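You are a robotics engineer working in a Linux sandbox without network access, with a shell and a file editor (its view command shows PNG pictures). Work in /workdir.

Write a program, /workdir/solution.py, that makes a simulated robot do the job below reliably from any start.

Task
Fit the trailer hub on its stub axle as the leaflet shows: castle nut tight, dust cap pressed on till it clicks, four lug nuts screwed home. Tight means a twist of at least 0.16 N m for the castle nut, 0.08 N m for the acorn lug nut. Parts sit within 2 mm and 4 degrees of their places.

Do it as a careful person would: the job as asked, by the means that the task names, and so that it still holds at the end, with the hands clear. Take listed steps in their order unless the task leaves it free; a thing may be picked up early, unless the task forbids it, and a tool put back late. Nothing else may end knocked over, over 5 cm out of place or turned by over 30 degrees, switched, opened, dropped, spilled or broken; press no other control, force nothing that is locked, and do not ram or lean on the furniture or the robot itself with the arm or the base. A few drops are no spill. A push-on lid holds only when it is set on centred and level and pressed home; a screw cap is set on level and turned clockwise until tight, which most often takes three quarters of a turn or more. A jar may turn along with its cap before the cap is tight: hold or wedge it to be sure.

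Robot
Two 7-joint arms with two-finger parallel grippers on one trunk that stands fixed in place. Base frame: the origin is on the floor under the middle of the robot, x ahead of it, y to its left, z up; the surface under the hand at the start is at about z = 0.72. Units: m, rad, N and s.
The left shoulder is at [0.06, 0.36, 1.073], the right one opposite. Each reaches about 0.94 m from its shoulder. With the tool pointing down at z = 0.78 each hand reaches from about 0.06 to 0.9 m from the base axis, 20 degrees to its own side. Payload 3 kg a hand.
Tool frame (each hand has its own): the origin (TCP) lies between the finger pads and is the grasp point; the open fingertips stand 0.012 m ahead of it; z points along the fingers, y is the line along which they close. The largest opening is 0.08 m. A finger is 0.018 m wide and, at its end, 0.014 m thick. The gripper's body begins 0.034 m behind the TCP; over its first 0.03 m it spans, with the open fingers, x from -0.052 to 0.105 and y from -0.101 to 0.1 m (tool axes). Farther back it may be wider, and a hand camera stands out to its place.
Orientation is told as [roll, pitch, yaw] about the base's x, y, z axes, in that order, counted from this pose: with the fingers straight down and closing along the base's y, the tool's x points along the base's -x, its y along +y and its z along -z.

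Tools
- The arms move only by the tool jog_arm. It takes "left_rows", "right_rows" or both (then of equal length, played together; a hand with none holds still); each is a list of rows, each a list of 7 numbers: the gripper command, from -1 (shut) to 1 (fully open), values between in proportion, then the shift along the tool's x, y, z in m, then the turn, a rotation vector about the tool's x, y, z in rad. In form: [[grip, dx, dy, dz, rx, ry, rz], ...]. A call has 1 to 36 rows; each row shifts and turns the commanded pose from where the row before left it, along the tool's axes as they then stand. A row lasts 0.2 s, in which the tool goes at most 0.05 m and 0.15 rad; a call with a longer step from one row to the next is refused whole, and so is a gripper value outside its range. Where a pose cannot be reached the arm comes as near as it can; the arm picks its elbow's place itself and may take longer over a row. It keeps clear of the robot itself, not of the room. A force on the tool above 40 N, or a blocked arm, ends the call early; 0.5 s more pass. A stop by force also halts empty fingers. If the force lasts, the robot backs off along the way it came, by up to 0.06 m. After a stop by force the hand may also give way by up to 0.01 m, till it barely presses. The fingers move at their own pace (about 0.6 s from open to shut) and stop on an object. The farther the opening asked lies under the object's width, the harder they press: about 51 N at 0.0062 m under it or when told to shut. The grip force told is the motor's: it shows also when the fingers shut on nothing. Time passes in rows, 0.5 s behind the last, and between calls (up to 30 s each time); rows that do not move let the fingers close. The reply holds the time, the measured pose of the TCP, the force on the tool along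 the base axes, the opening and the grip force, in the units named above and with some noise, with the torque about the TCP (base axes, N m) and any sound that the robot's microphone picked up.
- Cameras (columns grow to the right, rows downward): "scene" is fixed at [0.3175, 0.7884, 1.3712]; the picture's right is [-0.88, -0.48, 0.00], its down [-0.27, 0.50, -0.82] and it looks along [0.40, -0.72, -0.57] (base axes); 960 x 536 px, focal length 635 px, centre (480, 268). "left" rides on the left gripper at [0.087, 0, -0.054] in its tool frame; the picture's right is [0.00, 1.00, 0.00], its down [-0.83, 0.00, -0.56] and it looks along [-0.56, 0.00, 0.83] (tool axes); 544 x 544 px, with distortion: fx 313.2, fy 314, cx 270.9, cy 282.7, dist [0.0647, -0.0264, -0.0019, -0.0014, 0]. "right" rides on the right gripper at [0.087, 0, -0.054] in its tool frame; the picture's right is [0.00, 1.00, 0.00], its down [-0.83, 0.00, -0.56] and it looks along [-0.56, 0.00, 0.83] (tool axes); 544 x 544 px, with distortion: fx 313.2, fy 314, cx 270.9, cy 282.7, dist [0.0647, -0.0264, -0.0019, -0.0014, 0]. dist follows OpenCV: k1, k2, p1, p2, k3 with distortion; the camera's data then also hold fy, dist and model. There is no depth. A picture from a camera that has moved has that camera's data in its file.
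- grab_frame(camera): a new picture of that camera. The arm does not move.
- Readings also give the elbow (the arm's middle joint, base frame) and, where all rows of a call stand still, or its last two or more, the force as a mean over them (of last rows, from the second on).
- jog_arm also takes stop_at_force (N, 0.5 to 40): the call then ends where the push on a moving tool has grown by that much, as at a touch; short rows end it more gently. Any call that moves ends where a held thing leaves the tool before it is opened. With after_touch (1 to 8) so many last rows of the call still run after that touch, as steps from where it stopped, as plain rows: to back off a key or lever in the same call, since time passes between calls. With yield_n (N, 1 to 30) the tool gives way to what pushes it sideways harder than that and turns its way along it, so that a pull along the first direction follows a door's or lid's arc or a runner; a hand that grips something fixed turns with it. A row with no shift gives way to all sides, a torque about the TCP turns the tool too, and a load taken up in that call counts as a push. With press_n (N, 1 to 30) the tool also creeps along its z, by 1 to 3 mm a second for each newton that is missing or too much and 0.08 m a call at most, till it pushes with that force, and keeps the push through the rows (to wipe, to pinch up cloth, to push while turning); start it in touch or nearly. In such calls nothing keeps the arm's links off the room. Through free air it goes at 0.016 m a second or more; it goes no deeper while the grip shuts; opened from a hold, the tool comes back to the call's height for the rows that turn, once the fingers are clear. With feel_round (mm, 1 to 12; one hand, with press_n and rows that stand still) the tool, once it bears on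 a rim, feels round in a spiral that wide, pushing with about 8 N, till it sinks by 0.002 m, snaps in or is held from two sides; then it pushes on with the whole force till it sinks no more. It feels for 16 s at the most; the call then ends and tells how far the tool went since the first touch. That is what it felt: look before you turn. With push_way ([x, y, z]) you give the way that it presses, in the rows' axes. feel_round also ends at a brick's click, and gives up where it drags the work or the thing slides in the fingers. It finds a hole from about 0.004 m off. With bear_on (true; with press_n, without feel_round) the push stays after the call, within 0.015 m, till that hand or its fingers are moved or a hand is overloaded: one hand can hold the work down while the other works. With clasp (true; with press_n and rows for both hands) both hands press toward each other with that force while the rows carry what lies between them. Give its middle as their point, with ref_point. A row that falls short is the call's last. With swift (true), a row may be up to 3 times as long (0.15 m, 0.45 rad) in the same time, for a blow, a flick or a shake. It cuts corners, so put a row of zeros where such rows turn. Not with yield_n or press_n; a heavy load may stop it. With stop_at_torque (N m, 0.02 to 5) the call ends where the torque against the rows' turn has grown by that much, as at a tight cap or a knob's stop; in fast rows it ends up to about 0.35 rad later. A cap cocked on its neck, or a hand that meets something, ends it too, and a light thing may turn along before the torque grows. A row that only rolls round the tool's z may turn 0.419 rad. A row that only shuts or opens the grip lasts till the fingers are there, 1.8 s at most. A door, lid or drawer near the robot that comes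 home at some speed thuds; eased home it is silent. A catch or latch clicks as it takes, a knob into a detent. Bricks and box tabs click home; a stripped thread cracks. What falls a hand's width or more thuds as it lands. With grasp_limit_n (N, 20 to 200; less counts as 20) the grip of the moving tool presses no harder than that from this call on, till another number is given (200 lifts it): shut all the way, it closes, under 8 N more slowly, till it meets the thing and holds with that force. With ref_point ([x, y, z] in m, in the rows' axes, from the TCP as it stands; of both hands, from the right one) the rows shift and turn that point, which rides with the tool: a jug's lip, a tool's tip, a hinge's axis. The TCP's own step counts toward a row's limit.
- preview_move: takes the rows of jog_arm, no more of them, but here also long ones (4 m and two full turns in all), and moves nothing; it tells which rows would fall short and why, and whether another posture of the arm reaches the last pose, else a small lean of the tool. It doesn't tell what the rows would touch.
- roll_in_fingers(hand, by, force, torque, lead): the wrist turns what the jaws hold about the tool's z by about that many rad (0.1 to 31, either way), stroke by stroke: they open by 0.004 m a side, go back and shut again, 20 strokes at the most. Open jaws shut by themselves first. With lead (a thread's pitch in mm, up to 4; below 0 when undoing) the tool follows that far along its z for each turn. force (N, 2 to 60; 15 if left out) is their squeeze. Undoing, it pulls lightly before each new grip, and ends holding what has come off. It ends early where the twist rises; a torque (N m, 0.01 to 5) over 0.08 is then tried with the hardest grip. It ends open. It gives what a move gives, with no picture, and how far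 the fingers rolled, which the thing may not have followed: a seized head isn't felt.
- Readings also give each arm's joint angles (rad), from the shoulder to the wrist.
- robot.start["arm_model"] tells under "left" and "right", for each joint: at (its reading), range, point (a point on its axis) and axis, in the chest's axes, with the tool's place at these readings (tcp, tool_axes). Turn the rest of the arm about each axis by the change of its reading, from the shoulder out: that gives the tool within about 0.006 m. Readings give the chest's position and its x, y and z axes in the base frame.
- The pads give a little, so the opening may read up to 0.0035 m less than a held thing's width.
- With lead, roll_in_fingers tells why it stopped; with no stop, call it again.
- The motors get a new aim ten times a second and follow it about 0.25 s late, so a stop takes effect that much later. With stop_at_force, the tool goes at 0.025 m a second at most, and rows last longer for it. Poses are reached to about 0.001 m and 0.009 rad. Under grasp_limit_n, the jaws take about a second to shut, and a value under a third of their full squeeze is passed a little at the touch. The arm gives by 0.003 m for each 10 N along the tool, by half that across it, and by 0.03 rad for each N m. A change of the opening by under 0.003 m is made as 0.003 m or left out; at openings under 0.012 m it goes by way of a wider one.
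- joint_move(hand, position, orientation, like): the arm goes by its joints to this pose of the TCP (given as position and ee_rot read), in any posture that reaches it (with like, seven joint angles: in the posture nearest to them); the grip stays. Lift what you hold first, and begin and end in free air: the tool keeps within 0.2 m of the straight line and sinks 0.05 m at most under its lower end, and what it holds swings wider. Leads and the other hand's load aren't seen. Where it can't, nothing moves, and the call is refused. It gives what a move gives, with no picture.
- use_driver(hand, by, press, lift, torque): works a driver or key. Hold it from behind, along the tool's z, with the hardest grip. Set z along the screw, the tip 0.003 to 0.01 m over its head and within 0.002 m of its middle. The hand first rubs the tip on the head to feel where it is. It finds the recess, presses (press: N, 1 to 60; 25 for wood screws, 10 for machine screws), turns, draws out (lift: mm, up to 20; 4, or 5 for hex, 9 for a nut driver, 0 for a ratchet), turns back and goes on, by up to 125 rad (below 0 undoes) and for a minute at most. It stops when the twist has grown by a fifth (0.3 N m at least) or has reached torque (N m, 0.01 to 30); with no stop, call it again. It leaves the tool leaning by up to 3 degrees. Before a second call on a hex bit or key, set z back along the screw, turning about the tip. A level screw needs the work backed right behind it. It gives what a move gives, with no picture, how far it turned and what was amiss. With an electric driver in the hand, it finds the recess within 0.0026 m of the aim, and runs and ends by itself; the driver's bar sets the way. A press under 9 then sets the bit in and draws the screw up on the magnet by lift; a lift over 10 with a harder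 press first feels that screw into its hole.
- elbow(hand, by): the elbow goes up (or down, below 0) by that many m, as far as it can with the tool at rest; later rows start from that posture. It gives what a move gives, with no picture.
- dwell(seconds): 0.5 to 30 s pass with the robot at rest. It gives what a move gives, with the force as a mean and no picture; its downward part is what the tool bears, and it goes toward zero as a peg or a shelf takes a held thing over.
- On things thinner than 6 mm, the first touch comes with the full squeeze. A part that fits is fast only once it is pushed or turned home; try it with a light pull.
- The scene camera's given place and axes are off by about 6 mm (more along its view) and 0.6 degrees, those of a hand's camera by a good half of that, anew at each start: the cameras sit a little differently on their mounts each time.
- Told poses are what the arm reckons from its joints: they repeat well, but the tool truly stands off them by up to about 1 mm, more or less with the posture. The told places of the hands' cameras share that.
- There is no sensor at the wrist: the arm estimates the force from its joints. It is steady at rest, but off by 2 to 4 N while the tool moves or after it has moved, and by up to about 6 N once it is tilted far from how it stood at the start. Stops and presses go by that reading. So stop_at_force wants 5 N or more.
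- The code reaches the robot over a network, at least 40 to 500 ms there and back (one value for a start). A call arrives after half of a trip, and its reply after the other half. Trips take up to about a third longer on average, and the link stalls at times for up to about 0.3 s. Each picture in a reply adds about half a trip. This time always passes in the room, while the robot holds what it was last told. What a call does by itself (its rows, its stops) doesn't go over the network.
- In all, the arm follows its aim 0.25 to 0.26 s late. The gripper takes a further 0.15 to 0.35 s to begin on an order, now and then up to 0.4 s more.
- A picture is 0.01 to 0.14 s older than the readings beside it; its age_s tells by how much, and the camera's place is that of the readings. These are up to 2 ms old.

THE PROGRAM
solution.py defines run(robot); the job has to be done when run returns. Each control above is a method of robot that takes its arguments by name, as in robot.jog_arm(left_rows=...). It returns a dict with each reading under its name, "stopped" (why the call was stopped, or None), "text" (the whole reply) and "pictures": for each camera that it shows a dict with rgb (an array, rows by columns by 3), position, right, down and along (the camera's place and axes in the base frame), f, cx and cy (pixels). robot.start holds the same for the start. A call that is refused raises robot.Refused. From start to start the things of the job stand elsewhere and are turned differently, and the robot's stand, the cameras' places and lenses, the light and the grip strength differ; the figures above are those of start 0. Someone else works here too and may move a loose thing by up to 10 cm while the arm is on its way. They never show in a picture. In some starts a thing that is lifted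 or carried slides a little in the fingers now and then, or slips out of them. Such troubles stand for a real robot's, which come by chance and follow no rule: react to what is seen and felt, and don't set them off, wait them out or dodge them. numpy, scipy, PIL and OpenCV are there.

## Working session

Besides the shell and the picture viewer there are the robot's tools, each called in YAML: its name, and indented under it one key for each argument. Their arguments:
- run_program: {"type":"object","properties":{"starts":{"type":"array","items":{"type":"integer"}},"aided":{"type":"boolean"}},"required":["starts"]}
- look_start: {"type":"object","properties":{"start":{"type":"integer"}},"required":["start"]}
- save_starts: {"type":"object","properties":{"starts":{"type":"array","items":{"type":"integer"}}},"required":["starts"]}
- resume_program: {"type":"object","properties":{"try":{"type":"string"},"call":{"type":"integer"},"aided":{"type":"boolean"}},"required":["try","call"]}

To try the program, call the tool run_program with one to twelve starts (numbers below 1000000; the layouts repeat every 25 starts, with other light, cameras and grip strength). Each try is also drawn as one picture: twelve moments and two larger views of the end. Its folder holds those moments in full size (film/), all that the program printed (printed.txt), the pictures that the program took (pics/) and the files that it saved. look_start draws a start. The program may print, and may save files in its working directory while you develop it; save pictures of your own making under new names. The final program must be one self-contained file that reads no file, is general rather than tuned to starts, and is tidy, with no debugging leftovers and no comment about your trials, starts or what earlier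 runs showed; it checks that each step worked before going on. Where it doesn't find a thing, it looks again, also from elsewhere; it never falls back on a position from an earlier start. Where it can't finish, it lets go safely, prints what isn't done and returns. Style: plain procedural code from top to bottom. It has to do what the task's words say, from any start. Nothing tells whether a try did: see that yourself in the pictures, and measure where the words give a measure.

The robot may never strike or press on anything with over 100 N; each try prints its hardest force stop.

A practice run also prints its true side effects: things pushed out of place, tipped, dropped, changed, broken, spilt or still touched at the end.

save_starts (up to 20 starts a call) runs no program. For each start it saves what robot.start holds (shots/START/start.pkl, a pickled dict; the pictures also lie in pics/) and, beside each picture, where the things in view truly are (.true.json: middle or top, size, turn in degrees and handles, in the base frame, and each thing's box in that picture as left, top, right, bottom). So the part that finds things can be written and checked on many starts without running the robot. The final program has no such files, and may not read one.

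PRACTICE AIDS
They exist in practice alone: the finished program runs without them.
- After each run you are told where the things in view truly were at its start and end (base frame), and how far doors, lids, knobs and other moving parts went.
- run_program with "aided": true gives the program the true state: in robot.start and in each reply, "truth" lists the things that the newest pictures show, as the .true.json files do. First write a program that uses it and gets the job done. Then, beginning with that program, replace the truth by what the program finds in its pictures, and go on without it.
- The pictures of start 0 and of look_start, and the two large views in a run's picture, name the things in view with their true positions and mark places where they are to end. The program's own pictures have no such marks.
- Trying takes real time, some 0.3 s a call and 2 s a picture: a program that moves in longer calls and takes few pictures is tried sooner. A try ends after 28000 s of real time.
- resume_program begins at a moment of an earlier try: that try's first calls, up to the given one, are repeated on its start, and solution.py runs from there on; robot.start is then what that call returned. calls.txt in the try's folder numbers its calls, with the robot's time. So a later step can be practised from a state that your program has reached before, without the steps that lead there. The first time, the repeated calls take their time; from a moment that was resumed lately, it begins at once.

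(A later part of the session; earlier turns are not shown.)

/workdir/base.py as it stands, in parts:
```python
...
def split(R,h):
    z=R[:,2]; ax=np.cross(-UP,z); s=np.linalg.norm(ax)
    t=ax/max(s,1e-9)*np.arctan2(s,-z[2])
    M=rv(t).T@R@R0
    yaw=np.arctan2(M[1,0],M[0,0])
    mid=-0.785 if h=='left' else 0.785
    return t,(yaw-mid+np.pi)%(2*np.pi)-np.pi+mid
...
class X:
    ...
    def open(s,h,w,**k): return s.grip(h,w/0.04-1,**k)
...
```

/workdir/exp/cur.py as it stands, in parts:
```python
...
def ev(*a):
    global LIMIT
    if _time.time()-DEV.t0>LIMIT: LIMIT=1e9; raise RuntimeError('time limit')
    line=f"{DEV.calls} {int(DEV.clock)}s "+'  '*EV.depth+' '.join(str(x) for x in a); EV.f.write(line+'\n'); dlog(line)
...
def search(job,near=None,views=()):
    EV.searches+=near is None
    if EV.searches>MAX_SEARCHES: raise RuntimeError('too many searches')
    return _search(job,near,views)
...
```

run_program:
  starts: [300,303,304,309,311,314,317,320]
  aided: true

```text
start 300: the program ran to its end; ended at 2944 s after 1599 calls; force stops 0; side effects: axle lug0 on the floor; axle lug1 on the floor; axle lug2 on the floor; axle lug3 on the floor; picture: runs/047_start300/film.png
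truly, at the start (base frame, m): grease seal middle [0.66, 0.335, 0.743], turned -90.0 degrees; taper bearing middle [0.66, 0.415, 0.747], turned -90.0 degrees; taper bearing middle [0.66, 0.005, 0.747], turned -90.0 degrees; alloy trailer hub middle [0.767, 0.431, 0.77], turned 88.0 degrees; spindle washer middle [0.66, -0.075, 0.741], turned -90.0 degrees; castle nut middle [0.754, -0.161, 0.739], turned -112.0 degrees; dust cap middle [0.833, -0.142, 0.75], turned 135.0 degrees; acorn lug nut middle [0.874, 0.171, 0.742], turned 5.0 degrees; acorn lug nut middle [0.746, -0.083, 0.742], turned -153.0 degrees; acorn lug nut middle [0.661, 0.181, 0.742], turned -85.0 degrees; acorn lug nut middle [0.643, 0.076, 0.742], turned 53.0 degrees
truly, at the end (base frame, m): alloy trailer hub middle [0.765, 0.17, 0.801], turned 90.0 degrees; acorn lug nut middle [0.744, -0.314, 0.01], turned -144.0 degrees; acorn lug nut middle [0.436, 0.469, 0.014], turned 15.0 degrees; acorn lug nut middle [0.713, 0.054, 0.011], turned -65.0 degrees
The castle nut has left the hand; looking for it.
restart 321; seal 1092 ok; inner 1142 ok; hub 1195 ok; outer 1245 ok; washer 1313 ok; castle 1490 ok; dust 1554 ok; The lug nut has left the hand; looking for it.
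The lug nut has left the hand; looking for it.
Not done: lug nut, lug nut
calls 1599 clock 2943.9 real 3235

start 303: the program ran to its end; ended at 1573 s after 801 calls; force stops 0; side effects: axle lug0 on the floor; axle lug1 on the floor; axle lug2 on the floor; axle lug3 on the floor; picture: runs/047_start303/film.png
truly, at the start (base frame, m): grease seal middle [0.71, 0.285, 0.743], turned -90.0 degrees; taper bearing middle [0.71, 0.365, 0.747], turned -90.0 degrees; taper bearing middle [0.71, -0.045, 0.747], turned -90.0 degrees; alloy trailer hub middle [0.82, 0.289, 0.77], turned -51.0 degrees; spindle washer middle [0.71, -0.125, 0.741], turned -90.0 degrees; castle nut middle [0.641, 0.038, 0.739], turned -123.0 degrees; dust cap middle [0.624, -0.208, 0.747], turned 4.0 degrees; acorn lug nut middle [0.694, 0.111, 0.742], turned 12.0 degrees; acorn lug nut middle [0.907, -0.123, 0.742], turned -75.0 degrees; acorn lug nut middle [0.653, -0.031, 0.742], turned -113.0 degrees; acorn lug nut middle [0.77, -0.229, 0.742], turned 106.0 degrees
truly, at the end (base frame, m): alloy trailer hub middle [0.816, 0.12, 0.801], turned 90.0 degrees; dust cap middle [0.815, 0.12, 0.851], turned -148.0 degrees; acorn lug nut middle [0.262, 0.478, 0.01], turned -100.0 degrees
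restart 277; seal 792 ok; inner 849 ok; hub 909 ok; outer 965 ok; washer 1021 ok; castle 1184 ok; dust 1257 ok; The hub is fitted.
calls 801 clock 1572.9 real 1840

start 304: the program ran to its end; ended at 1330 s after 901 calls; force stops 0; side effects: axle lug0 on the floor; axle lug1 on the floor; axle lug2 on the floor; axle lug3 on the floor; picture: runs/047_start304/film.png
truly, at the start (base frame, m): grease seal middle [0.66, 0.385, 0.743], turned -90.0 degrees; taper bearing middle [0.66, 0.465, 0.747], turned -90.0 degrees; taper bearing middle [0.66, 0.055, 0.747], turned -90.0 degrees; alloy trailer hub middle [0.786, 0.487, 0.77], turned 35.0 degrees; spindle washer middle [0.66, -0.025, 0.741], turned -90.0 degrees; castle nut middle [0.852, -0.059, 0.739], turned 83.0 degrees; dust cap middle [0.574, 0.189, 0.747], turned 51.0 degrees; acorn lug nut middle [0.576, -0.155, 0.731], turned 71.0 degrees; acorn lug nut middle [0.812, 0.1, 0.742], turned 11.0 degrees; acorn lug nut middle [0.706, -0.069, 0.742], turned -101.0 degrees; acorn lug nut middle [0.663, 0.264, 0.742], turned -66.0 degrees
truly, at the end (base frame, m): alloy trailer hub middle [0.765, 0.219, 0.801], turned -90.0 degrees; dust cap middle [0.765, 0.219, 0.85], turned 50.0 degrees; acorn lug nut middle [0.43, 0.536, 0.01], turned -18.0 degrees; stub axle middle [0.765, 0.22, 0.795], turned -90.0 degrees
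restart 250; seal 649 ok; inner 687 ok; hub 725 ok; outer 765 ok; washer 805 ok; castle 1022 ok; dust 1074 ok; The hub is fitted.
calls 901 clock 1330.2 real 1724

start 309: the program ran to its end; ended at 1321 s after 832 calls; force stops 0; side effects: none; picture: runs/047_start309/film.png
truly, at the start (base frame, m): grease seal middle [0.66, 0.185, 0.743], turned -90.0 degrees; taper bearing middle [0.66, 0.265, 0.747], turned -90.0 degrees; taper bearing middle [0.66, -0.145, 0.747], turned -90.0 degrees; alloy trailer hub middle [0.779, 0.177, 0.77], turned 84.0 degrees; spindle washer middle [0.66, -0.225, 0.741], turned -90.0 degrees; castle nut middle [0.598, -0.182, 0.739], turned -47.0 degrees; dust cap middle [0.606, -0.307, 0.75], turned -105.0 degrees; acorn lug nut middle [0.82, -0.117, 0.742], turned -101.0 degrees; acorn lug nut middle [0.71, -0.108, 0.742], turned -168.0 degrees; acorn lug nut middle [0.852, -0.314, 0.742], turned 31.0 degrees; acorn lug nut middle [0.858, -0.21, 0.742], turned -54.0 degrees; stub axle middle [0.765, 0.02, 0.795], turned -90.0 degrees; trailer hub board middle [0.755, 0.02, 0.734], turned -90.0 degrees
truly, at the end (base frame, m): alloy trailer hub middle [0.765, 0.02, 0.801], turned 90.0 degrees; dust cap middle [0.754, 0.19, 0.76], turned -90.0 degrees; acorn lug nut middle [0.753, -0.289, 0.742], turned -59.0 degrees; acorn lug nut middle [0.705, -0.295, 0.742], turned -86.0 degrees; acorn lug nut middle [0.71, -0.213, 0.742], turned -37.0 degrees
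The lug nut has left the hand; looking for it.
The lug nut has left the hand; looking for it.
restart 304; seal 701 ok; inner 746 ok; hub 797 ok; outer 839 ok; washer 933 ok; castle 1107 ok; dust 1314 FAILED; Not done: dust cap, lug nut, lug nut, lug nut, lug nut
calls 832 clock 1320.4 real 1619

start 311: the program ran to its end; ended at 1350 s after 892 calls; force stops 0; side effects: axle lug0 on the floor; axle lug2 on the floor; axle lug3 on the floor; picture: runs/047_start311/film.png
truly, at the start (base frame, m): grease seal middle [0.66, 0.185, 0.743], turned -90.0 degrees; taper bearing middle [0.66, 0.265, 0.747], turned -90.0 degrees; taper bearing middle [0.66, -0.145, 0.747], turned -90.0 degrees; alloy trailer hub middle [0.792, 0.184, 0.77], turned -177.0 degrees; spindle washer middle [0.66, -0.225, 0.741], turned -90.0 degrees; castle nut middle [0.763, -0.302, 0.739], turned -151.0 degrees; dust cap middle [0.621, -0.068, 0.75], turned -112.0 degrees; acorn lug nut middle [0.725, -0.105, 0.742], turned 42.0 degrees; acorn lug nut middle [0.61, -0.324, 0.742], turned -137.0 degrees; acorn lug nut middle [0.828, -0.281, 0.742], turned 8.0 degrees; acorn lug nut middle [0.895, -0.173, 0.742], turned 107.0 degrees; stub axle middle [0.765, 0.02, 0.795], turned -90.0 degrees; trailer hub board middle [0.755, 0.02, 0.734], turned -90.0 degrees
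truly, at the end (base frame, m): alloy trailer hub middle [0.766, 0.021, 0.801], turned -89.0 degrees; dust cap middle [0.766, 0.021, 0.85], turned -19.0 degrees; acorn lug nut middle [0.586, 0.348, 0.011], turned 99.0 degrees
restart 265; seal 590 ok; inner 631 ok; hub 675 ok; outer 713 ok; washer 798 ok; castle 996 ok; dust 1044 ok; The hub is fitted.
calls 892 clock 1350.3 real 1682

start 314: the program ran to its end; ended at 1544 s after 1043 calls; force stops 0; side effects: axle lug0 on the floor; axle lug1 on the floor; axle lug2 on the floor; axle lug3 on the floor; picture: runs/047_start314/film.png
truly, at the start (base frame, m): grease seal middle [0.66, 0.185, 0.743], turned -90.0 degrees; taper bearing middle [0.66, 0.265, 0.747], turned -90.0 degrees; taper bearing middle [0.66, -0.145, 0.747], turned -90.0 degrees; alloy trailer hub middle [0.821, 0.276, 0.77], turned 135.0 degrees; spindle washer middle [0.66, -0.225, 0.741], turned -90.0 degrees; castle nut middle [0.623, -0.344, 0.739], turned 43.0 degrees; dust cap middle [0.884, -0.202, 0.75], turned -167.0 degrees; acorn lug nut middle [0.568, 0.013, 0.73], turned 24.0 degrees; acorn lug nut middle [0.827, -0.279, 0.742], turned -90.0 degrees; acorn lug nut middle [0.647, -0.014, 0.742], turned -171.0 degrees; acorn lug nut middle [0.572, -0.069, 0.731], turned -180.0 degrees; stub axle middle [0.765, 0.02, 0.795], turned -90.0 degrees; trailer hub board middle [0.755, 0.02, 0.734], turned -90.0 degrees
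truly, at the end (base frame, m): alloy trailer hub middle [0.766, 0.02, 0.801], turned 177.0 degrees; dust cap middle [0.766, 0.02, 0.85], turned 179.0 degrees; acorn lug nut middle [0.126, 0.856, 0.011], turned 26.0 degrees
restart 296; The seal has left the hand; looking for it.
seal 701 ok; inner 820 ok; hub 863 ok; outer 901 ok; washer 1012 ok; castle 1189 ok; dust 1298 ok; The hub is fitted.
calls 1043 clock 1543.5 real 1899

start 317: the program ran to its end; ended at 1441 s after 842 calls; force stops 0; side effects: axle lug0 on the floor; axle lug1 on the floor; axle lug2 on the floor; axle lug3 on the floor; picture: runs/047_start317/film.png
truly, at the start (base frame, m): grease seal middle [0.66, 0.335, 0.743], turned -90.0 degrees; taper bearing middle [0.66, 0.415, 0.747], turned -90.0 degrees; taper bearing middle [0.66, 0.005, 0.747], turned -90.0 degrees; alloy trailer hub middle [0.835, 0.41, 0.77], turned 73.0 degrees; spindle washer middle [0.66, -0.075, 0.741], turned -90.0 degrees; castle nut middle [0.82, -0.095, 0.739], turned 91.0 degrees; dust cap middle [0.605, 0.162, 0.75], turned -24.0 degrees; acorn lug nut middle [0.641, 0.082, 0.742], turned 176.0 degrees; acorn lug nut middle [0.744, -0.211, 0.731], turned -41.0 degrees; acorn lug nut middle [0.872, -0.118, 0.742], turned -151.0 degrees; acorn lug nut middle [0.88, 0.204, 0.742], turned -26.0 degrees
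truly, at the end (base frame, m): alloy trailer hub middle [0.765, 0.17, 0.801], turned -179.0 degrees; dust cap middle [0.765, 0.17, 0.85], turned -33.0 degrees; acorn lug nut middle [0.439, 0.466, 0.014], turned 45.0 degrees
restart 261; seal 704 ok; inner 751 ok; hub 801 ok; outer 848 ok; washer 895 ok; castle 1105 ok; dust 1166 ok; The hub is fitted.
calls 842 clock 1440.9 real 1773

start 320: the program ran to its end; ended at 1519 s after 912 calls; force stops 0; side effects: axle lug0 on the floor; axle lug1 on the floor; axle lug2 on the floor; axle lug3 on the floor; picture: runs/047_start320/film.png
truly, at the start (base frame, m): grease seal middle [0.66, 0.285, 0.743], turned -90.0 degrees; taper bearing middle [0.66, 0.365, 0.747], turned -90.0 degrees; taper bearing middle [0.66, -0.045, 0.747], turned -90.0 degrees; alloy trailer hub middle [0.805, 0.429, 0.77], turned 112.0 degrees; spindle washer middle [0.66, -0.125, 0.741], turned -90.0 degrees; castle nut middle [0.735, -0.061, 0.739], turned -71.0 degrees; dust cap middle [0.696, -0.215, 0.75], turned -5.0 degrees; acorn lug nut middle [0.65, 0.118, 0.742], turned 53.0 degrees; acorn lug nut middle [0.842, -0.236, 0.742], turned -179.0 degrees; acorn lug nut middle [0.885, -0.042, 0.742], turned -81.0 degrees; acorn lug nut middle [0.765, -0.115, 0.742], turned 162.0 degrees; stub axle middle [0.765, 0.12, 0.795], turned -90.0 degrees; trailer hub board middle [0.755, 0.12, 0.734], turned -90.0 degrees
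truly, at the end (base frame, m): alloy trailer hub middle [0.765, 0.121, 0.801], turned -89.0 degrees; dust cap middle [0.765, 0.121, 0.85], turned -34.0 degrees; acorn lug nut middle [0.052, 0.8, 0.01], turned 72.0 degrees
restart 261; seal 719 ok; inner 764 ok; hub 809 ok; outer 855 ok; washer 919 ok; castle 1109 ok; dust 1167 ok; The lug nut has left the hand; looking for it.
The hub is fitted.
calls 912 clock 1519.2 real 1878
```

```bash
cd /workdir; python near.py 047 | sed 's/ sd//g'; grep -h RESTART runs/047*/ev.txt | cut -c1-260; echo; awk '/CHECKPOINT dust/{p=1} p' runs/047_start309/ev.txt | cut -c1-210 | head -60
```

```text
047_start300 151:LEFT[R castle] 153:near 315:THUD 359:SEARCH 420:gone[L lug] 429:gone[L lug] 429:SEARCH 490:gone[L lug] 499:gone[L lug] 499:SEARCH 560:gone[L lug] 569:gone[L lug] 924:LEFT[L lug] 924:bring_over✗ 926:near 956:bring_over✗ 982:THUD 983:THUD 1033:LEFT[R lug] 1033:set_down✗[R lug] 1035:near 1090:THUD 1100:gone[L lug] 1100:near 1121:gone[L lug] 1121:near 1142:gone[L lug] 1142:near 1165:gone[R lug] 1165:near 1188:gone[L lug] 1188:near 1209:gone[L lug] 1209:near 1221:SEARCH 1282:gone[L lug] 1282:near 1303:gone[L lug] 1303:near 1324:gone[L lug] 1324:near 1336:SEARCH 1397:gone[L lug] 1397:near 1418:gone[L lug] 1418:near 1432:SEARCH 1491:gone[L lug] 1491:near 1512:gone[L lug] 1512:near 1524:SEARCH 1585:gone[L lug] 1585:near 1597:fetch✗ | turn_hub 0 screw 0
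047_start303 176:gone[R lug] 176:near 315:SEARCH 676:THUD 703:THUD 730:THUD 798:THUD | turn_hub 0 screw 0
047_start304 288:SEARCH 397:is_seated✗seal 397:centre_seal 760:THUD 807:THUD 856:THUD 898:THUD | turn_hub 0 screw 0
047_start309 222:LEFT[R lug] 222:pick_up✗[R lug] 224:near 244:LEFT[R lug] 246:near 342:SEARCH 717:unseen 717:bring_over✗ 717:put_on_axle✗[L dust] 731:pick_up✗[L dust] 740:pick_up✗[L dust] 749:pick_up✗[L dust] 758:pick_up✗[L dust] 767:pick_up✗[L dust] 776:pick_up✗[L dust] 785:pick_up✗[L dust] 794:pick_up✗[L dust] 803:pick_up✗[L dust] 812:pick_up✗[L dust] 821:pick_up✗[L dust] 830:pick_up✗[L dust] 830:fetch✗ | turn_hub 0 screw 0
047_start311 303:SEARCH 747:THUD 748:THUD 794:THUD 795:THUD 816:LEFT[R lug] 841:THUD 842:THUD 888:THUD | turn_hub 0 screw 0
047_start314 123:gone[R dust] 123:near 334:SEARCH 399:pick_up✗[L seal] 418:unseen 418:pick_up✗[L seal] 419:unseen 420:unseen 422:near 452:unseen 452:pick_up✗[L seal] 535:is_seated✗inner 535:push_down 557:is_seated✗inner 557:push_down 701:is_seated✗washer 701:push_down 823:pick_up✗[R dust] 914:THUD 941:THUD 990:THUD 991:THUD 1039:THUD | turn_hub 0 screw 0
047_start317 299:SEARCH 717:THUD 764:THUD 765:THUD 791:THUD 838:THUD | turn_hub 0 screw 0
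047_start320 181:gone[R lug] 181:near 299:SEARCH 419:is_seated✗seal 419:centre_seal 579:is_seated✗washer 579:push_down 750:THUD 751:THUD 777:THUD 797:LEFT[R lug] 797:set_down✗[R lug] 799:near 867:THUD 868:THUD 909:THUD | turn_hub 0 screw 0
321 589s RESTART trailer(28.0,179.0,38.0)t0 castle(-189.0,-91.0,3.0)t34 dust(30.0,-181.0,18.0)t0 lug(-148.0,-53.0,10.0)t90 lug(-52.0,-116.0,-721.0)t90
277 555s RESTART trailer(-29.0,323.0,38.0)t0 castle(-152.0,-73.0,7.0)t0 dust(-195.0,-241.0,14.0)t19 lug(-146.0,89.0,10.0)t90 lug(-176.0,149.0,10.0)t90 lug(-198.0,-33.0,2.0)t0 lug(-194.0,-354.0,0.0)t90
250 405s RESTART trailer(63.0,207.0,38.0)t0 castle(-113.0,-372.0,4.0)t42 dust(-193.0,-68.0,14.0)t19 lug(-65.0,-292.0,10.0)t90 lug(-193.0,77.0,-1.0)t90 lug(-193.0,-120.0,1.0)t105 lug(-151.0,129.0,10.0)t90
304 495s RESTART trailer(13.0,272.0,38.0)t0 castle(-185.0,-57.0,6.0)t45 dust(-188.0,-342.0,14.0)t19 lug(-12.0,-309.0,10.0)t90 lug(-60.0,-315.0,10.0)t90 lug(-55.0,-233.0,10.0)t90
265 408s RESTART trailer(5.0,234.0,38.0)t0 dust(-144.0,-88.0,18.0)t0 lug(-148.0,72.0,10.0)t90 lug(48.0,-223.0,10.0)t90 lug(87.0,-320.0,10.0)t90 lug(-141.0,-384.0,-1.0)t90
296 436s RESTART trailer(37.0,223.0,38.0)t0 castle(89.0,-209.0,7.0)t0 dust(16.0,-258.0,18.0)t0 lug(-53.0,-168.0,10.0)t90 lug(-160.0,-313.0,10.0)t90 lug(-178.0,170.0,10.0)t90 lug(-152.0,45.0,10.0)t90
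261 456s RESTART trailer(60.0,274.0,38.0)t0 castle(40.0,-352.0,7.0)t0 dust(-193.0,-12.0,14.0)t19 lug(-57.0,-243.0,10.0)t90 lug(-17.0,-214.0,10.0)t90 lug(-77.0,-305.0,10.0)t90 lug(119.0,93.0,10.0)t90
261 417s RESTART trailer(68.0,227.0,38.0)t0 castle(51.0,-312.0,7.0)t0 dust(-133.0,-318.0,18.0)t0 lug(-155.0,39.0,10.0)t90 lug(55.0,-154.0,10.0)t90 lug(2.0,-142.0,10.0)t90 lug(-132.0,-69.0,10.0)t90

675 1109s CHECKPOINT dust cap
675 1109s > fit_on_axle  dust cap
675 1109s   > fetch  dust cap
675 1109s     > carry_out  plan[dust cap (-188.6,-341.7,15.2) R m=False c=1.25]
675 1109s       > inspect  R dust cap(-188.6,-341.7,15.2) tilt19 dir-168 TRUE d(0.6,-0.3,-1.2) y-131 t19
686 1125s         close dust cap fit[(-188.7,-341.8,15.0) tilt19 dir-168 sh0.44 sc1044] 3 views  TRUE d(0.7,-0.2,-1.0) y-131 t19
686 1125s       < inspect  = dust cap(-188.7,-341.8,15.0) tilt19 dir-168 TRUE d(0.7,-0.2,-1.0) y-131 t19 
686 1125s     < carry_out  = False 
686 1125s     > carry_out  plan[dust cap (-188.7,-341.8,15.0) R m=False c=1.28]
686 1125s       > pick_up  R dust cap(-188.7,-341.8,15.0) tilt19 dir-168 TRUE d(0.7,-0.2,-1.0) y-131 t19 [grasp[(-188.6,-341.9,19.0) pitch5 o74 c0.08] x6]
692 1139s       < pick_up  = True 
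692 1139s       > set_down  R
693 1139s         way 64 64 63 63 62 61 60 59 58 58 57 46
697 1148s       < set_down  = True 
697 1148s     < carry_out  = False 
697 1148s     > carry_out  plan[dust cap (-135.0,-70.0,16.5) L m=True c=0.13]
697 1148s       > inspect  L dust cap(-135.0,-70.0,16.5) tilt0 dir77 TRUE d(1.0,0.0,1.5) y-136 t0
708 1167s         close dust cap fit[(-134.1,-69.7,17.5) tilt0 dir132 sh0.45 sc1231] 3 views  TRUE d(0.1,-0.3,0.5) y-136 t0
708 1167s       < inspect  = dust cap(-134.1,-69.7,17.5) tilt0 dir-47 TRUE d(0.1,-0.3,0.5) y-136 t0 
708 1167s     < carry_out  = False 
708 1167s     > carry_out  plan[dust cap (-134.1,-69.7,17.5) L m=True c=0.13]
708 1167s       > pick_up  L dust cap(-134.1,-69.7,17.5) tilt0 dir-47 TRUE d(0.1,-0.3,0.5) y-136 t0 [grasp[(-134.1,-69.7,22.5) pitch0 o74 c0.13] x6]
714 1178s       < pick_up  = True 
714 1178s     < carry_out  = True 
714 1178s   < fetch  = True cpu3
714 1178s   > put_on_axle  L
715 1178s       way 63 63 63 63 63 63 63 63 87 111 135 158 158 158 160
717 1183s       see_held dust cap False was (-0.1,0.0,4.5) up-0 fit (-3.8,0.0,11.5) up-21 sh 0.08 0.07 0.06 0.08 0.09 0.02 0.10 sc3 w55.4  TRUE in hand (16.2,-1.0,7.6) t88
717 1183s     < bring_over  L (0.0,0.0,155.5) 0.0000 = False 
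717 1183s   < put_on_axle  = False 
717 1183s   > recover  L
717 1183s     > set_down  L
718 1183s       way 162 162 162 162 153 132 111 107 106 83 59 46
720 1189s       stop l (6.3,170.1,34.5) goal (4.9,170.0,21.0) F [-2.5 -1.3  0. ] w55.4 stopped in row 7 (left hand): the force on the tool changed  
722 1192s     < set_down  = True 
722 1192s   < recover  = None 
722 1192s   > fetch  dust cap
722 1192s     > carry_out  plan[dust cap (5.0,170.0,16.5) L m=True c=0.17]
722 1192s       > inspect  L dust cap(5.0,170.0,16.5) tilt0 dir43 TRUE d(-16.0,0.0,11.5) y-90 t90
731 1201s         close dust cap fit[(-10.9,169.7,27.4) tilt91 dir-0 sh0.28 sc596] 3 views  TRUE d(-0.1,0.3,0.6) y-90 t90
731 1201s       < inspect  = dust cap(-10.9,169.7,27.4) tilt91 dir-0 TRUE d(-0.1,0.3,0.6) y-90 t90 
731 1201s     < carry_out  = False 
731 1201s     > carry_out  plan[dust cap (-10.9,169.7,27.4) L m=None c=inf]
731 1201s       > pick_up  L dust cap(-10.9,169.7,27.4) tilt91 dir-0 TRUE d(-0.1,0.3,0.6) y-90 t90 []
731 1201s       < pick_up  = False 
731 1201s       > recover  L
731 1201s       < recover  = None 
731 1201s     < carry_out  = False 
731 1201s     > carry_out  plan[dust cap (-10.9,169.7,27.4) L m=None c=inf]
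731 1201s       > inspect  L dust cap(-10.9,169.7,27.4) tilt91 dir-0 TRUE d(-0.1,0.3,0.6) y-90 t90
740 1212s         close dust cap fit[(-10.8,169.7,27.3) tilt90 dir0 sh0.28 sc594] 3 views  TRUE d(-0.2,0.3,0.7) y-90 t90
740 1212s       < inspect  = dust cap(-10.8,169.7,27.3) tilt90 dir0 TRUE d(-0.2,0.3,0.7) y-90 t90 
740 1212s     < carry_out  = False 
740 1212s     > carry_out  plan[dust cap (-10.8,169.7,27.3) L m=None c=inf]
740 1212s       > pick_up  L dust cap(-10.8,169.7,27.3) tilt90 dir0 TRUE d(-0.2,0.3,0.7) y-90 t90 []
740 1212s       < pick_up  = False 
740 1212s       > recover  L
740 1212s       < recover  = None 
740 1212s     < carry_out  = False 
740 1212s     > carry_out  plan[dust cap (-10.8,169.7,27.3) L m=None c=inf]
```

```bash
cd /workdir && grep "SCATTERED\|thud\|LUG DONE\|left the tool\|found lug\|lacking\|bring_over.*False\|see_held lug.*" runs/047_start300/ev.txt | awk '$1<1100' | cut -c1-200 | head -50; echo; grep -A4 "^71[4-6] " runs/047_start309/log.txt | grep -v "^#" | cut -c1-260 | head -5
```

```text
92 138s   found lug nut(-104.0,10.9,10.5) tilt90 dir-175 TRUE d(0.0,0.1,-0.5) y-85 t90
92 138s   found lug nut(107.9,0.8,10.5) tilt90 dir-86 TRUE d(1.1,0.2,-0.5) y5 t90
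92 138s   found lug nut(-121.7,-93.4,10.5) tilt90 dir-37 TRUE d(-0.3,-0.6,-0.5) y53 t90
92 138s   found lug nut(-18.5,-253.6,10.5) tilt90 dir118 TRUE d(-0.5,0.6,-0.5) y-153 t90
92 138s   lacking [] 28 views
112 204s   SCATTERED hub (27.1,179.2,39.5)
134 243s   SCATTERED dust cap (29.8,-181.3,19.0)
151 269s   stop r (-90.5,-291.2,47.4) goal (-181.3,-167.8,40.7) F [-2.   1.5  2.1] w21.8 stopped in row 5 (right hand): the held thing left the tool; 
165 285s       lacking [] 4 views
185 323s   SCATTERED castle nut (-184.1,-92.2,9.0)
247 434s   SCATTERED lug nut (-182.6,-208.2,12.3)
269 478s   SCATTERED lug nut (-149.9,-53.0,12.9)
282 508s   SCATTERED lug nut (-178.8,-374.2,12.2)
315 576s   stop l (-191.7,-39.3,56.2) goal (-192.1,-39.8,56.0) F [ 1.   0.7 -1.2] w32.0  ['heard: thud, thud']
315 576s   SCATTERED lug nut (-192.1,-39.9,12.0)
411 730s   found lug nut(-148.6,-53.1,10.5) tilt90 dir38 TRUE d(0.6,0.1,-0.5) y128 t90
411 730s   found lug nut(-177.4,-376.8,-0.3) tilt89 dir-4 TRUE d(29.4,323.8,10.3) y128 t90
411 730s   found lug nut(-154.2,-50.8,0.9) tilt84 dir37 TRUE d(6.2,-2.2,9.1) y128 t90
411 730s   found lug nut(11.8,-163.8,5.6) tilt66 dir-115 TRUE d(-159.8,110.8,4.4) y128 t90
411 730s   lacking [] 28 views
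481 862s   found lug nut(-2.8,1.2,26.0) tilt73 dir-121 TRUE d(-145.2,-54.2,-16.0) y128 t90
481 862s   found lug nut(139.1,352.7,22.2) tilt83 dir-86 TRUE d(-287.1,-405.7,-12.2) y128 t90
481 862s   lacking [] 16 views
551 991s   found lug nut(-170.3,353.9,2.3) tilt90 dir1 TRUE d(22.3,-406.9,7.7) y128 t90
551 991s   found lug nut(-119.6,261.1,11.1) tilt0 dir161 TRUE d(-28.4,-314.1,-1.1) y128 t90
551 991s   lacking [] 16 views
586 1065s         stop l (-105.6,165.2,24.3) goal (-105.7,165.4,54.0) F [ 2.3  2.3 -2.6] w41.3 stopped in row 1 (left hand): the held thing left the tool;  
924 1628s   stop l (-105.1,13.5,96.1) goal (-39.6,39.6,111.9) F [-0.7 -1.8  0.2] w0.0 stopped in row 15 (left hand): the held thing left the tool; 
924 1628s < bring_over  L (-35.9,35.9,112.0) -0.7854 = False 
938 1647s     found lug nut(-116.2,12.2,14.0) tilt0 dir50 TRUE d(0.2,-0.2,-0.0) y49 t0
938 1647s     found lug nut(55.4,-58.4,25.7) tilt77 dir93 TRUE d(-171.4,70.4,-11.7) y49 t0
938 1647s     found lug nut(-56.1,-51.3,14.2) tilt56 dir-4 TRUE d(-59.9,63.3,-0.2) y49 t0
938 1647s     lacking [] 4 views
956 1695s   see_held lug nut True was (0.7,0.0,2.3) up25 fit (0.3,-0.0,2.3) up21 sh 0.32 0.32 0.32 0.32 0.32 0.31 0.32 sc119 w21.1  TRUE in hand (0.5,-1.0,2.4) t0
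956 1695s < bring_over  L (-35.9,35.9,112.0) -0.7854 = False 
979 1747s   see_held lug nut True was (0.8,0.0,2.7) up25 fit (-0.2,-0.0,3.7) up23 sh 0.32 0.32 0.32 0.32 0.32 0.32 0.33 sc119 w21.1  TRUE in hand (1.1,-0.5,3.6) t1
982 1753s stop l (-329.6,299.9,200.1) goal (-330.0,299.9,200.0) F [-0.1 -0.4 -1.2] w30.0  ['heard: thud']
983 1754s stop l (-330.1,300.4,240.8) goal (-330.0,299.9,240.0) F [-2.1  0.5 -1.6] w30.0  ['heard: thud']
983 1754s LUG DONE
1033 1884s       stop r (-166.3,-332.7,47.6) goal (-155.1,-289.9,39.6) F [-0.8  1.2  3.2] w0.0 stopped in row 11 (right hand): the held thing left the tool 
1047 1901s         found lug nut(-171.0,-349.3,10.5) tilt90 dir-48 TRUE d(1.0,-0.7,-0.5) y41 t90
1047 1901s         lacking [] 4 views
1087 1999s   see_held lug nut True was (-5.1,-0.0,5.1) up45 fit (-5.3,-0.0,6.3) up44 sh 0.30 0.30 0.30 0.29 0.28 0.23 0.18 sc148 w23.4  TRUE in hand (-4.4,-0.5,6.4) t0
1090 2007s stop l (-330.0,300.4,200.3) goal (-330.0,300.0,200.0) F [-0.5  0.4 -1.3] w32.4  ['heard: thud, thud']
1091 2008s LUG DONE

714 1178.9 jog_arm l n=5  p[0.631, -0.05, 0.7942] r[-0.004, -0.002, -1.766] F[-1.6, 0.0, -1.4] T[0.0, -0.19, -0.05] w0.0564 g17.7 q[0.22, 0.925, 0.494, 1.517, -0.531, 0.84, -0.857]  
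715 preview_move  every row is in reach
716 1183.4 jog_arm l n=15  p[0.7653, 0.0198, 0.8956] r[0.002, 0.002, -0.002] F[-4.1, -0.8, 5.2] T[0.1, -0.32, 0.05] w0.0554 g16.5 q[0.346, 1.004, 0.19, 0.974, -0.176, 1.182, 0.515]  
717 grab_frame left 
```

```bash
cd /workdir && python vw.py full 047_start309:711,047_start309:717 2>&1 | tail -2; cat vw.py | head -30; ls runs/047_start309/views | awk -F. '$1>700 && $1<735' | tr '\n' ' '
```

```text
    ^^^^^^
ValueError: too many values to unpack (expected 2)
import sys,glob,pickle,cv2,numpy as np
import full
from full import *
np.set_printoptions(precision=2,suppress=True,linewidth=200)
def load(run,call):
    d=pickle.load(open(glob.glob(f'runs/{run}/views/{call:04d}.pkl')[0],'rb'))
    if not d['mount'].any():
        e=next(e for c in calls(run) if c>call for e in [pickle.load(open(f'runs/{run}/views/{c:04d}.pkl','rb'))] if e['mount'].any() and hands(run)[c]==hands(run)[call]); d['mount'],old,d['origin']=e['mount'],d['origin'],e['origin']; d['tool']=(d['tool'][0]+old-d['origin'],*d['tool'][1:])
    rgb=cv2.imdecode(d['jpg'],1); pic=dict(d['pic'],rgb=rgb); pic['filled']=straightened(pic)['filled']
    v=make_view(pic,d['mount'],d['origin']); add_edges(v,*d['tool']); v.tool=d['tool']; v.held=d['held']; v.truth=d['truth']; v.At=d['At']; v.call=call
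    return v
import functools
@functools.cache
def hands(run): return {int(l.split()[0]):l.split()[2] for l in open(f'runs/{run}/log.txt') if ' grab_frame ' in l and l[0]!='#'}
def calls(run): return [int(f[-8:-4]) for f in sorted(glob.glob(f'runs/{run}/views/*.pkl'))]
def crop(v,c,rr,size=400,gamma=0.8):
    uv=project(v,c); px=rr*313/np.linalg.norm(v.place-c); k=size/(2*px)
    M=np.array([[k,0,size/2-k*uv[0]],[0,k,size/2-k*uv[1]]]); im=cv2.warpAffine(v.rgb,M,(size,size),flags=cv2.INTER_CUBIC)
    return (255*(im/255.)**gamma).astype(np.uint8)[...,::-1].copy(),M
def over(im,M,v,kind,pose,col=(0,255,0)):
    for u in project(v,placed(outline(SHAPES[kind],pose,v,1000)[0],*pose)):
        q=M@[u[0],u[1],1]; cv2.circle(im,(int(round(q[0])),int(round(q[1]))),1,col,-1)
    return im
def held_pose(v): return v.tool[0]+v.tool[1]@v.held.pose[0],v.tool[1]@v.held.pose[1]
def truths(v,name): return [(np.array(t['centre'])-v.At,t['yaw'],t['tilt']) for t in v.truth if name in t['name']]
def sheet(ims,cols,path='v/a.png'):
    ims=list(ims)
    while len(ims)%cols: ims.append(np.zeros_like(ims[0]))
    cv2.imwrite(path,np.vstack([np.hstack(ims[i:i+cols]) for i in range(0,len(ims),cols)]))
if __name__=='__main__':
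0702.pkl 0705.pkl 0708.pkl 0711.pkl 0717.pkl 0725.pkl 0728.pkl 0731.pkl 0734.pkl 
```

```bash
cd /workdir && python vw.py full 047_start309:711,717,725 2>&1 | tail -2; tail -12 vw.py; grep -h "see_held dust" runs/04[357]*/ev.txt runs/03*/ev.txt | sed 's/.*see_held dust cap//' | awk '{print $1,$3,$4,$6,$7,$NF, $(NF-1)}' | sort | uniq -c | sort -rn | head -50
```

```text
    ims=[]; mode=sys.argv[1]
    for a in sys.argv[2:]:
        run,cs=a.split(':')
        for c in cs.split(','):
            v=load(run,int(c))
            if mode=='held':
                p=held_pose(v); im,M=crop(v,p[0],max(SHAPES[v.held.kind].radius*1.5,0.03)); over(im,M,v,v.held.kind,p)
            elif mode=='full': im=cv2.resize((255*(v.rgb/255.)**0.8).astype(np.uint8)[...,::-1],(400,400),interpolation=cv2.INTER_AREA)
            else:
                x=[float(t) for t in mode.split(',')]; im,M=crop(v,np.array(x[:3])*MM,x[3]*MM)
            cv2.putText(im,f'{run}:{c}',(4,14),0,0.45,(0,255,255),1); ims.append(im)
    sheet(ims,min(len(ims),3 if len(ims)<7 else 4))
      1 True (2.0,-0.0,4.4) up12 (2.4,0.0,4.3) up12 t0 (2.3,-0.5,4.7)
      1 True (2.0,-0.0,4.1) up12 (1.1,-0.0,4.4) up12 t0 (2.3,-1.2,4.7)
      1 True (1.8,-0.0,4.8) up12 (-0.1,0.0,4.9) up11 t1 (0.3,0.8,5.6)
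      1 True (0.7,0.0,5.3) up12 (1.6,-0.0,3.7) up12 t1 (1.7,-0.9,4.7)
      1 True (0.7,-0.0,5.0) up12 (1.1,0.0,4.0) up12 t0 (0.8,1.3,4.3)
      1 True (0.4,-0.0,5.3) up0 (1.0,0.0,4.0) up0 t0 (1.0,0.6,4.8)
      1 True (0.4,-0.0,5.2) up12 (-0.6,0.0,4.9) up12 t0 (-1.2,1.2,5.3)
      1 True (0.3,0.0,5.9) up0 (0.6,-0.0,4.6) up0 t0 (1.3,0.2,5.8)
      1 True (0.3,-0.0,5.1) up0 (0.9,0.0,4.5) up-0 t0 (-0.2,0.0,5.5)
      1 True (-1.0,0.0,5.0) up0 (-0.8,-0.0,4.1) up-0 t1 (-2.3,0.2,4.4)
      1 True (-1.0,0.0,4.9) up-0 (0.3,-0.0,4.4) up0 t0 (1.3,-1.0,5.3)
      1 True (-0.8,0.0,4.7) up-0 (0.1,-0.0,2.7) up-1 t0 (-1.7,0.3,3.7)
      1 True (-0.7,0.0,3.7) up170 (-7.8,-0.0,8.1) up167 t90 (-1.1,-0.5,3.7)
      1 True (-0.6,0.0,4.2) up-0 (0.0,-0.0,4.0) up-1 t0 (-1.4,0.2,4.3)
      1 True (-0.3,0.0,5.0) up-0 (-0.9,-0.0,3.0) up-0 t0 (-1.6,0.4,3.8)
      1 True (-0.3,0.0,4.5) up-0 (0.9,-0.0,3.7) up0 t0 (0.2,0.5,4.9)
      1 True (-0.3,0.0,2.6) up-0 (-0.2,0.0,3.7) up0 t0 (-0.4,0.3,4.3)
      1 True (-0.3,-0.0,5.2) up0 (0.1,0.0,4.4) up-0 t0 (-0.5,1.3,4.8)
      1 True (-0.2,-0.0,6.6) up0 (-0.0,-0.0,5.0) up-1 t1 (-0.2,0.6,6.0)
      1 True (-0.2,-0.0,4.5) up-0 (0.1,0.0,3.3) up-0 t0 (0.7,0.3,4.8)
      1 True (-0.1,0.0,4.9) up-0 (1.3,-0.0,4.2) up-0 t0 (0.2,0.7,5.1)
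      1 True (-0.1,0.0,4.6) up-0 (0.2,-0.0,3.8) up1 t0 (0.0,-1.0,5.3)
      1 True (-0.1,0.0,4.6) up-0 (-0.3,0.0,3.5) up0 t0 (-0.2,-1.0,4.4)
      1 True (-0.1,-0.0,4.6) up-0 (-0.2,0.0,4.0) up-0 t0 (-1.4,0.5,4.5)
      1 True (-0.0,-0.0,5.1) up0 (0.9,0.0,4.1) up-0 t0 (-0.3,1.2,5.0)
      1 True (-0.0,-0.0,4.6) up0 (-0.6,-0.0,4.0) up-0 t0 (-0.7,0.2,4.1)
      1 False (-0.1,0.0,4.5) up-0 (-3.8,0.0,11.5) up-21 t88 (16.2,-1.0,7.6)
```

View /workdir/v/a.png

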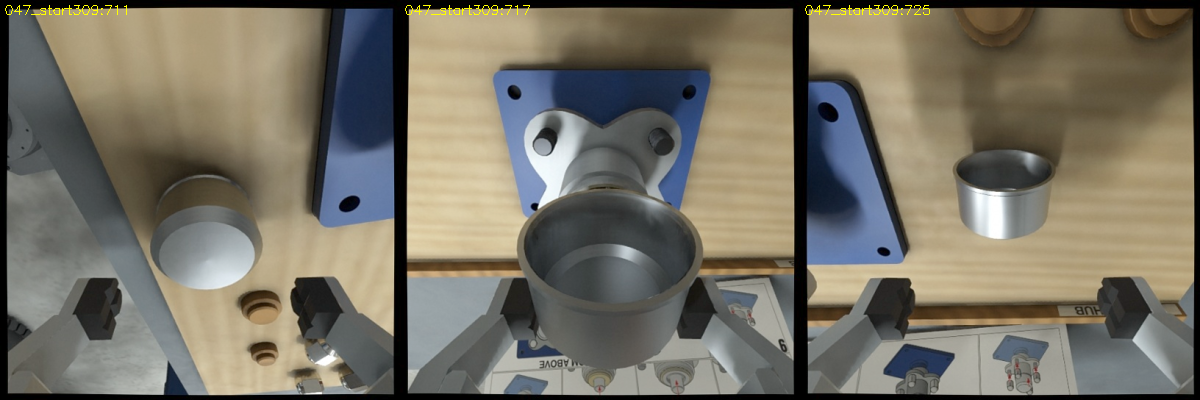

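```bash
cd /workdir && python - <<'E'
import glob,re,numpy as np
for f in sorted(glob.glob('runs/0[34]*/ev.txt')):
    for l in open(f):
        m=re.search(r'see_held (\w+ ?\w*) (True|False) was \((.*?)\) up(\S+) fit \((.*?)\) up(\S+).*TRUE in hand \((.*?)\) t(\d+)',l)
        if m:
            was,fit,tr=(np.array(eval(m[i])) for i in (3,5,7))
            d=tr-was
            if np.hypot(d[0],d[2])>3.5 and np.linalg.norm(d)<30 and 'seal' not in m[1]: print(f[5:17],l.split()[0],m[1],m[2],'was',was,'up',m[4],'fit',fit,'up',m[6],'true',tr,'t',m[8])
E
grep -h "see_held" runs/0[34]*/ev.txt | grep -v seal | wc -l
```

```text
036_start168 399 hub True was [ 5.2 -0.  24.6] up 3 fit [ 2.6  0.  27.5] up 3 true [ 2.6  0.6 28.1] t 0
047_start300 725 washer True was [-0.   0.   6.4] up 0 fit [ 0.7 -0.  11.4] up -1 true [ 0.1 -1.3 11.5] t 0
047_start309 717 dust cap False was [-0.1  0.   4.5] up -0 fit [-3.8  0.  11.5] up -21 true [16.2 -1.   7.6] t 88
301
```

```bash
cd /workdir && awk '$1>=396 && $1<=582' runs/047_start314/ev.txt | grep -v "carry_out\|> inspect\|< inspect\| way \|> recover\|< recover\|fetch" | sed 's/  */ /g' | cut -c1-190 | head -60
```

```text
396 580s close seal fit[(-106.7,165.9,11.0) tilt0 dir-49 sh0.41 sc863] 3 views TRUE d(1.7,-0.9,-0.0) y-90 t0
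396 580s > pick_up L seal(-106.7,165.9,11.0) tilt0 dir131 TRUE d(1.7,-0.9,0.0) y-90 t0 [grasp[(-106.7,165.9,14.0) pitch0 o66 c0.12] x6]
399 585s < pick_up = False 
408 596s close seal fit[(-105.3,165.1,12.3) tilt1 dir-42 sh0.43 sc923] 3 views TRUE d(0.3,-0.1,-1.3) y-90 t0
408 596s > pick_up L seal(-105.5,165.0,11.0) tilt0 dir-41 TRUE d(0.5,-0.0,0.0) y-90 t0 [grasp[(-105.5,165.0,14.0) pitch0 o66 c0.21] x6]
414 606s stop l (-104.7,164.7,22.0) goal (-105.6,165.0,21.0) F [ 0.8 0.5 -0.7] w46.1 stopped in row 7 (left hand): the held thing left the tool; 
416 607s stop l (-106.0,164.7,42.5) goal (-105.6,165.0,54.0) F [ 1.3 0.6 -1.7] w39.8 stopped in row 3 (left hand): the held thing left the tool; 
418 608s see_held seal False was (0.4,0.0,3.1) up-0 fit (-0.4,0.0,2.1) up22 sh 0.02 0.02 0.01 0.02 0.02 0.02 0.01 sc-73 w42.7 TRUE in hand (-0.5,0.0,43.1) t0
418 608s < pick_up = False 
419 608s see_held seal False was (0.4,0.0,3.1) up-0 fit (-0.5,0.0,2.1) up19 sh 0.02 0.02 0.02 0.02 0.02 0.02 0.01 sc-73 w42.7 TRUE in hand (-0.5,0.0,43.1) t0
420 608s see_held seal False was (0.4,0.0,3.1) up-0 fit (-0.6,-0.0,1.8) up22 sh 0.02 0.02 0.02 0.03 0.02 0.02 0.00 sc-72 w42.7 TRUE in hand (-0.5,0.0,43.1) t0
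422 611s > search (-105.4,165.4,54.1) []
434 625s found seal(-105.4,165.2,11.0) tilt0 dir-116 TRUE d(0.4,-0.2,0.0) y-118 t0
434 625s lacking [] 4 views
434 625s < search = None 
443 635s close seal fit[(-105.1,164.9,12.1) tilt0 dir-145 sh0.40 sc876] 3 views TRUE d(0.1,0.1,-1.1) y-118 t0
443 635s > pick_up L seal(-105.2,164.4,11.0) tilt0 dir-143 TRUE d(0.2,0.6,0.0) y-118 t0 [grasp[(-105.2,164.4,14.0) pitch0 o66 c0.17] x6]
449 648s stop l (-105.3,164.0,21.6) goal (-105.3,164.4,21.0) F [-0.1 -0.2 -2.1] w41.5 stopped in row 7 (left hand): the held thing left the tool; 
452 650s see_held seal False was (-0.7,-0.0,2.6) up0 fit (-1.3,-0.0,3.7) up5 sh 0.16 0.17 0.17 0.13 0.16 0.14 0.15 sc77 w41.3 TRUE in hand (0.7,0.6,0.1) t12
452 650s < pick_up = False 
453 650s see_held seal True was (-0.7,-0.0,2.6) up0 fit (-3.9,0.0,5.0) up6 sh 0.16 0.16 0.16 0.13 0.21 0.14 0.17 sc118 w41.3 TRUE in hand (0.7,0.6,0.1) t12
453 650s > set_down L
458 658s < set_down = True 
467 669s close seal fit[(-57.1,310.6,4.6) tilt1 dir168 sh0.45 sc998] 3 views TRUE d(0.1,-0.6,-1.6) y-171 t0
467 669s > pick_up L seal(-57.5,310.3,3.0) tilt0 dir168 TRUE d(0.5,-0.3,0.0) y-171 t0 [grasp[(-57.5,310.3,13.5) pitch0 o66 c1.18] x6]
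475 679s see_held seal True was (-0.0,-0.0,10.8) up-0 fit (-0.1,-0.0,9.6) up3 sh 0.43 0.43 0.42 0.42 0.42 0.25 0.29 sc370 w42.3 TRUE in hand (-0.6,0.5,10.7) t0
475 679s < pick_up = True 
475 679s > put_on_axle L
478 684s see_held seal True was (-0.0,-0.0,10.8) up-0 fit (-0.5,0.0,9.1) up3 sh 0.41 0.41 0.39 0.41 0.40 0.41 0.35 sc345 w42.3 TRUE in hand (-0.5,0.6,10.8) t1
480 685s see_held seal True was (-0.0,0.0,8.7) up-0 fit (-0.4,-0.0,9.5) up3 sh 0.41 0.41 0.38 0.40 0.40 0.39 0.41 sc348 w42.3 TRUE in hand (-0.5,0.3,10.5) t1
480 685s < bring_over L (0.0,0.0,141.0) 0.0000 = True 
482 688s < lowest_height L = 0.0840 
488 694s < lower_onto L 0.1290 0.1150 0.0840 # = True 
488 694s steer (-0.8,-0.6,-0.8) (0.1,0.1,-0.1) (0.1,0.2,0.1) (0.1,-0.0,-0.2) end (-0.3,-0.4,84.8)
490 697s < put_on_axle = True 
490 697s > bring_home seal
496 701s upright seal fit[(-0.3,-0.7,34.0) tilt3 dir57 sh0.31 sc346] yaw0 2 views TRUE d(0.3,0.7,-1.0) y-115 t0
496 701s < is_seated seal = True 
496 701s < bring_home = True 
496 701s < fit_on_axle = True cpu9
497 702s CHECKPOINT inner bearing
497 702s > fit_on_axle inner bearing
506 714s close inner bearing fit[(-106.6,245.5,16.0) tilt1 dir-8 sh0.37 sc812] 3 views TRUE d(1.6,-0.5,-1.0) y-90 t0
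506 714s > pick_up L inner bearing(-106.6,245.1,15.0) tilt0 dir-8 TRUE d(1.6,-0.1,0.0) y-90 t0 [grasp[(-106.6,245.1,15.0) pitch-0 o61 c0.11] x6]
512 724s < pick_up = True 
512 724s > put_on_axle L
515 728s see_held inner bearing True was (0.2,0.0,-0.1) up0 fit (-0.3,-0.0,-0.5) up-0 sh 0.31 0.31 0.29 0.30 0.31 0.30 0.31 sc263 w43.3 TRUE in hand (-0.9,0.0,-0.7) t0
515 728s < bring_over L (0.0,0.0,145.0) 0.0000 = True 
515 728s < lowest_height L = 0.0930 
521 734s stop l (0.6,0.4,113.2) goal (0.2,-0.0,93.5) F [-0.1 0. -1.5] w43.0 stopped in row 1 (left hand): the force on the tool changed 
521 734s < lower_onto L 0.1330 0.1190 0.0930 # = True 
521 734s steer (-0.6,-0.4,-0.4) (-0.5,-0.4,-0.2) (-0.7,-0.6,-0.1) (0.4,0.3,0.4) end (0.4,0.4,113.3)
523 737s < put_on_axle = True 
523 737s > bring_home inner bearing
529 741s upright inner bearing fit[(-0.4,-0.0,33.1) tilt1 dir65 sh0.22 sc203] yaw-4 2 views TRUE d(1.4,0.0,76.9) y-46 t11
535 750s upright inner bearing fit[(-0.0,0.1,32.9) tilt1 dir-76 sh0.20 sc350] yaw4 4 views TRUE d(1.0,-0.1,77.1) y-46 t11
535 750s < is_seated inner bearing = False 
535 750s > push_down L inner bearing -1.5708
539 761s < push_down = None 
551 782s upright inner bearing fit[(0.3,1.6,45.6) tilt2 dir148 sh0.26 sc277] yaw-4 2 views TRUE d(-0.3,-1.6,-1.6) y-43 t0
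```

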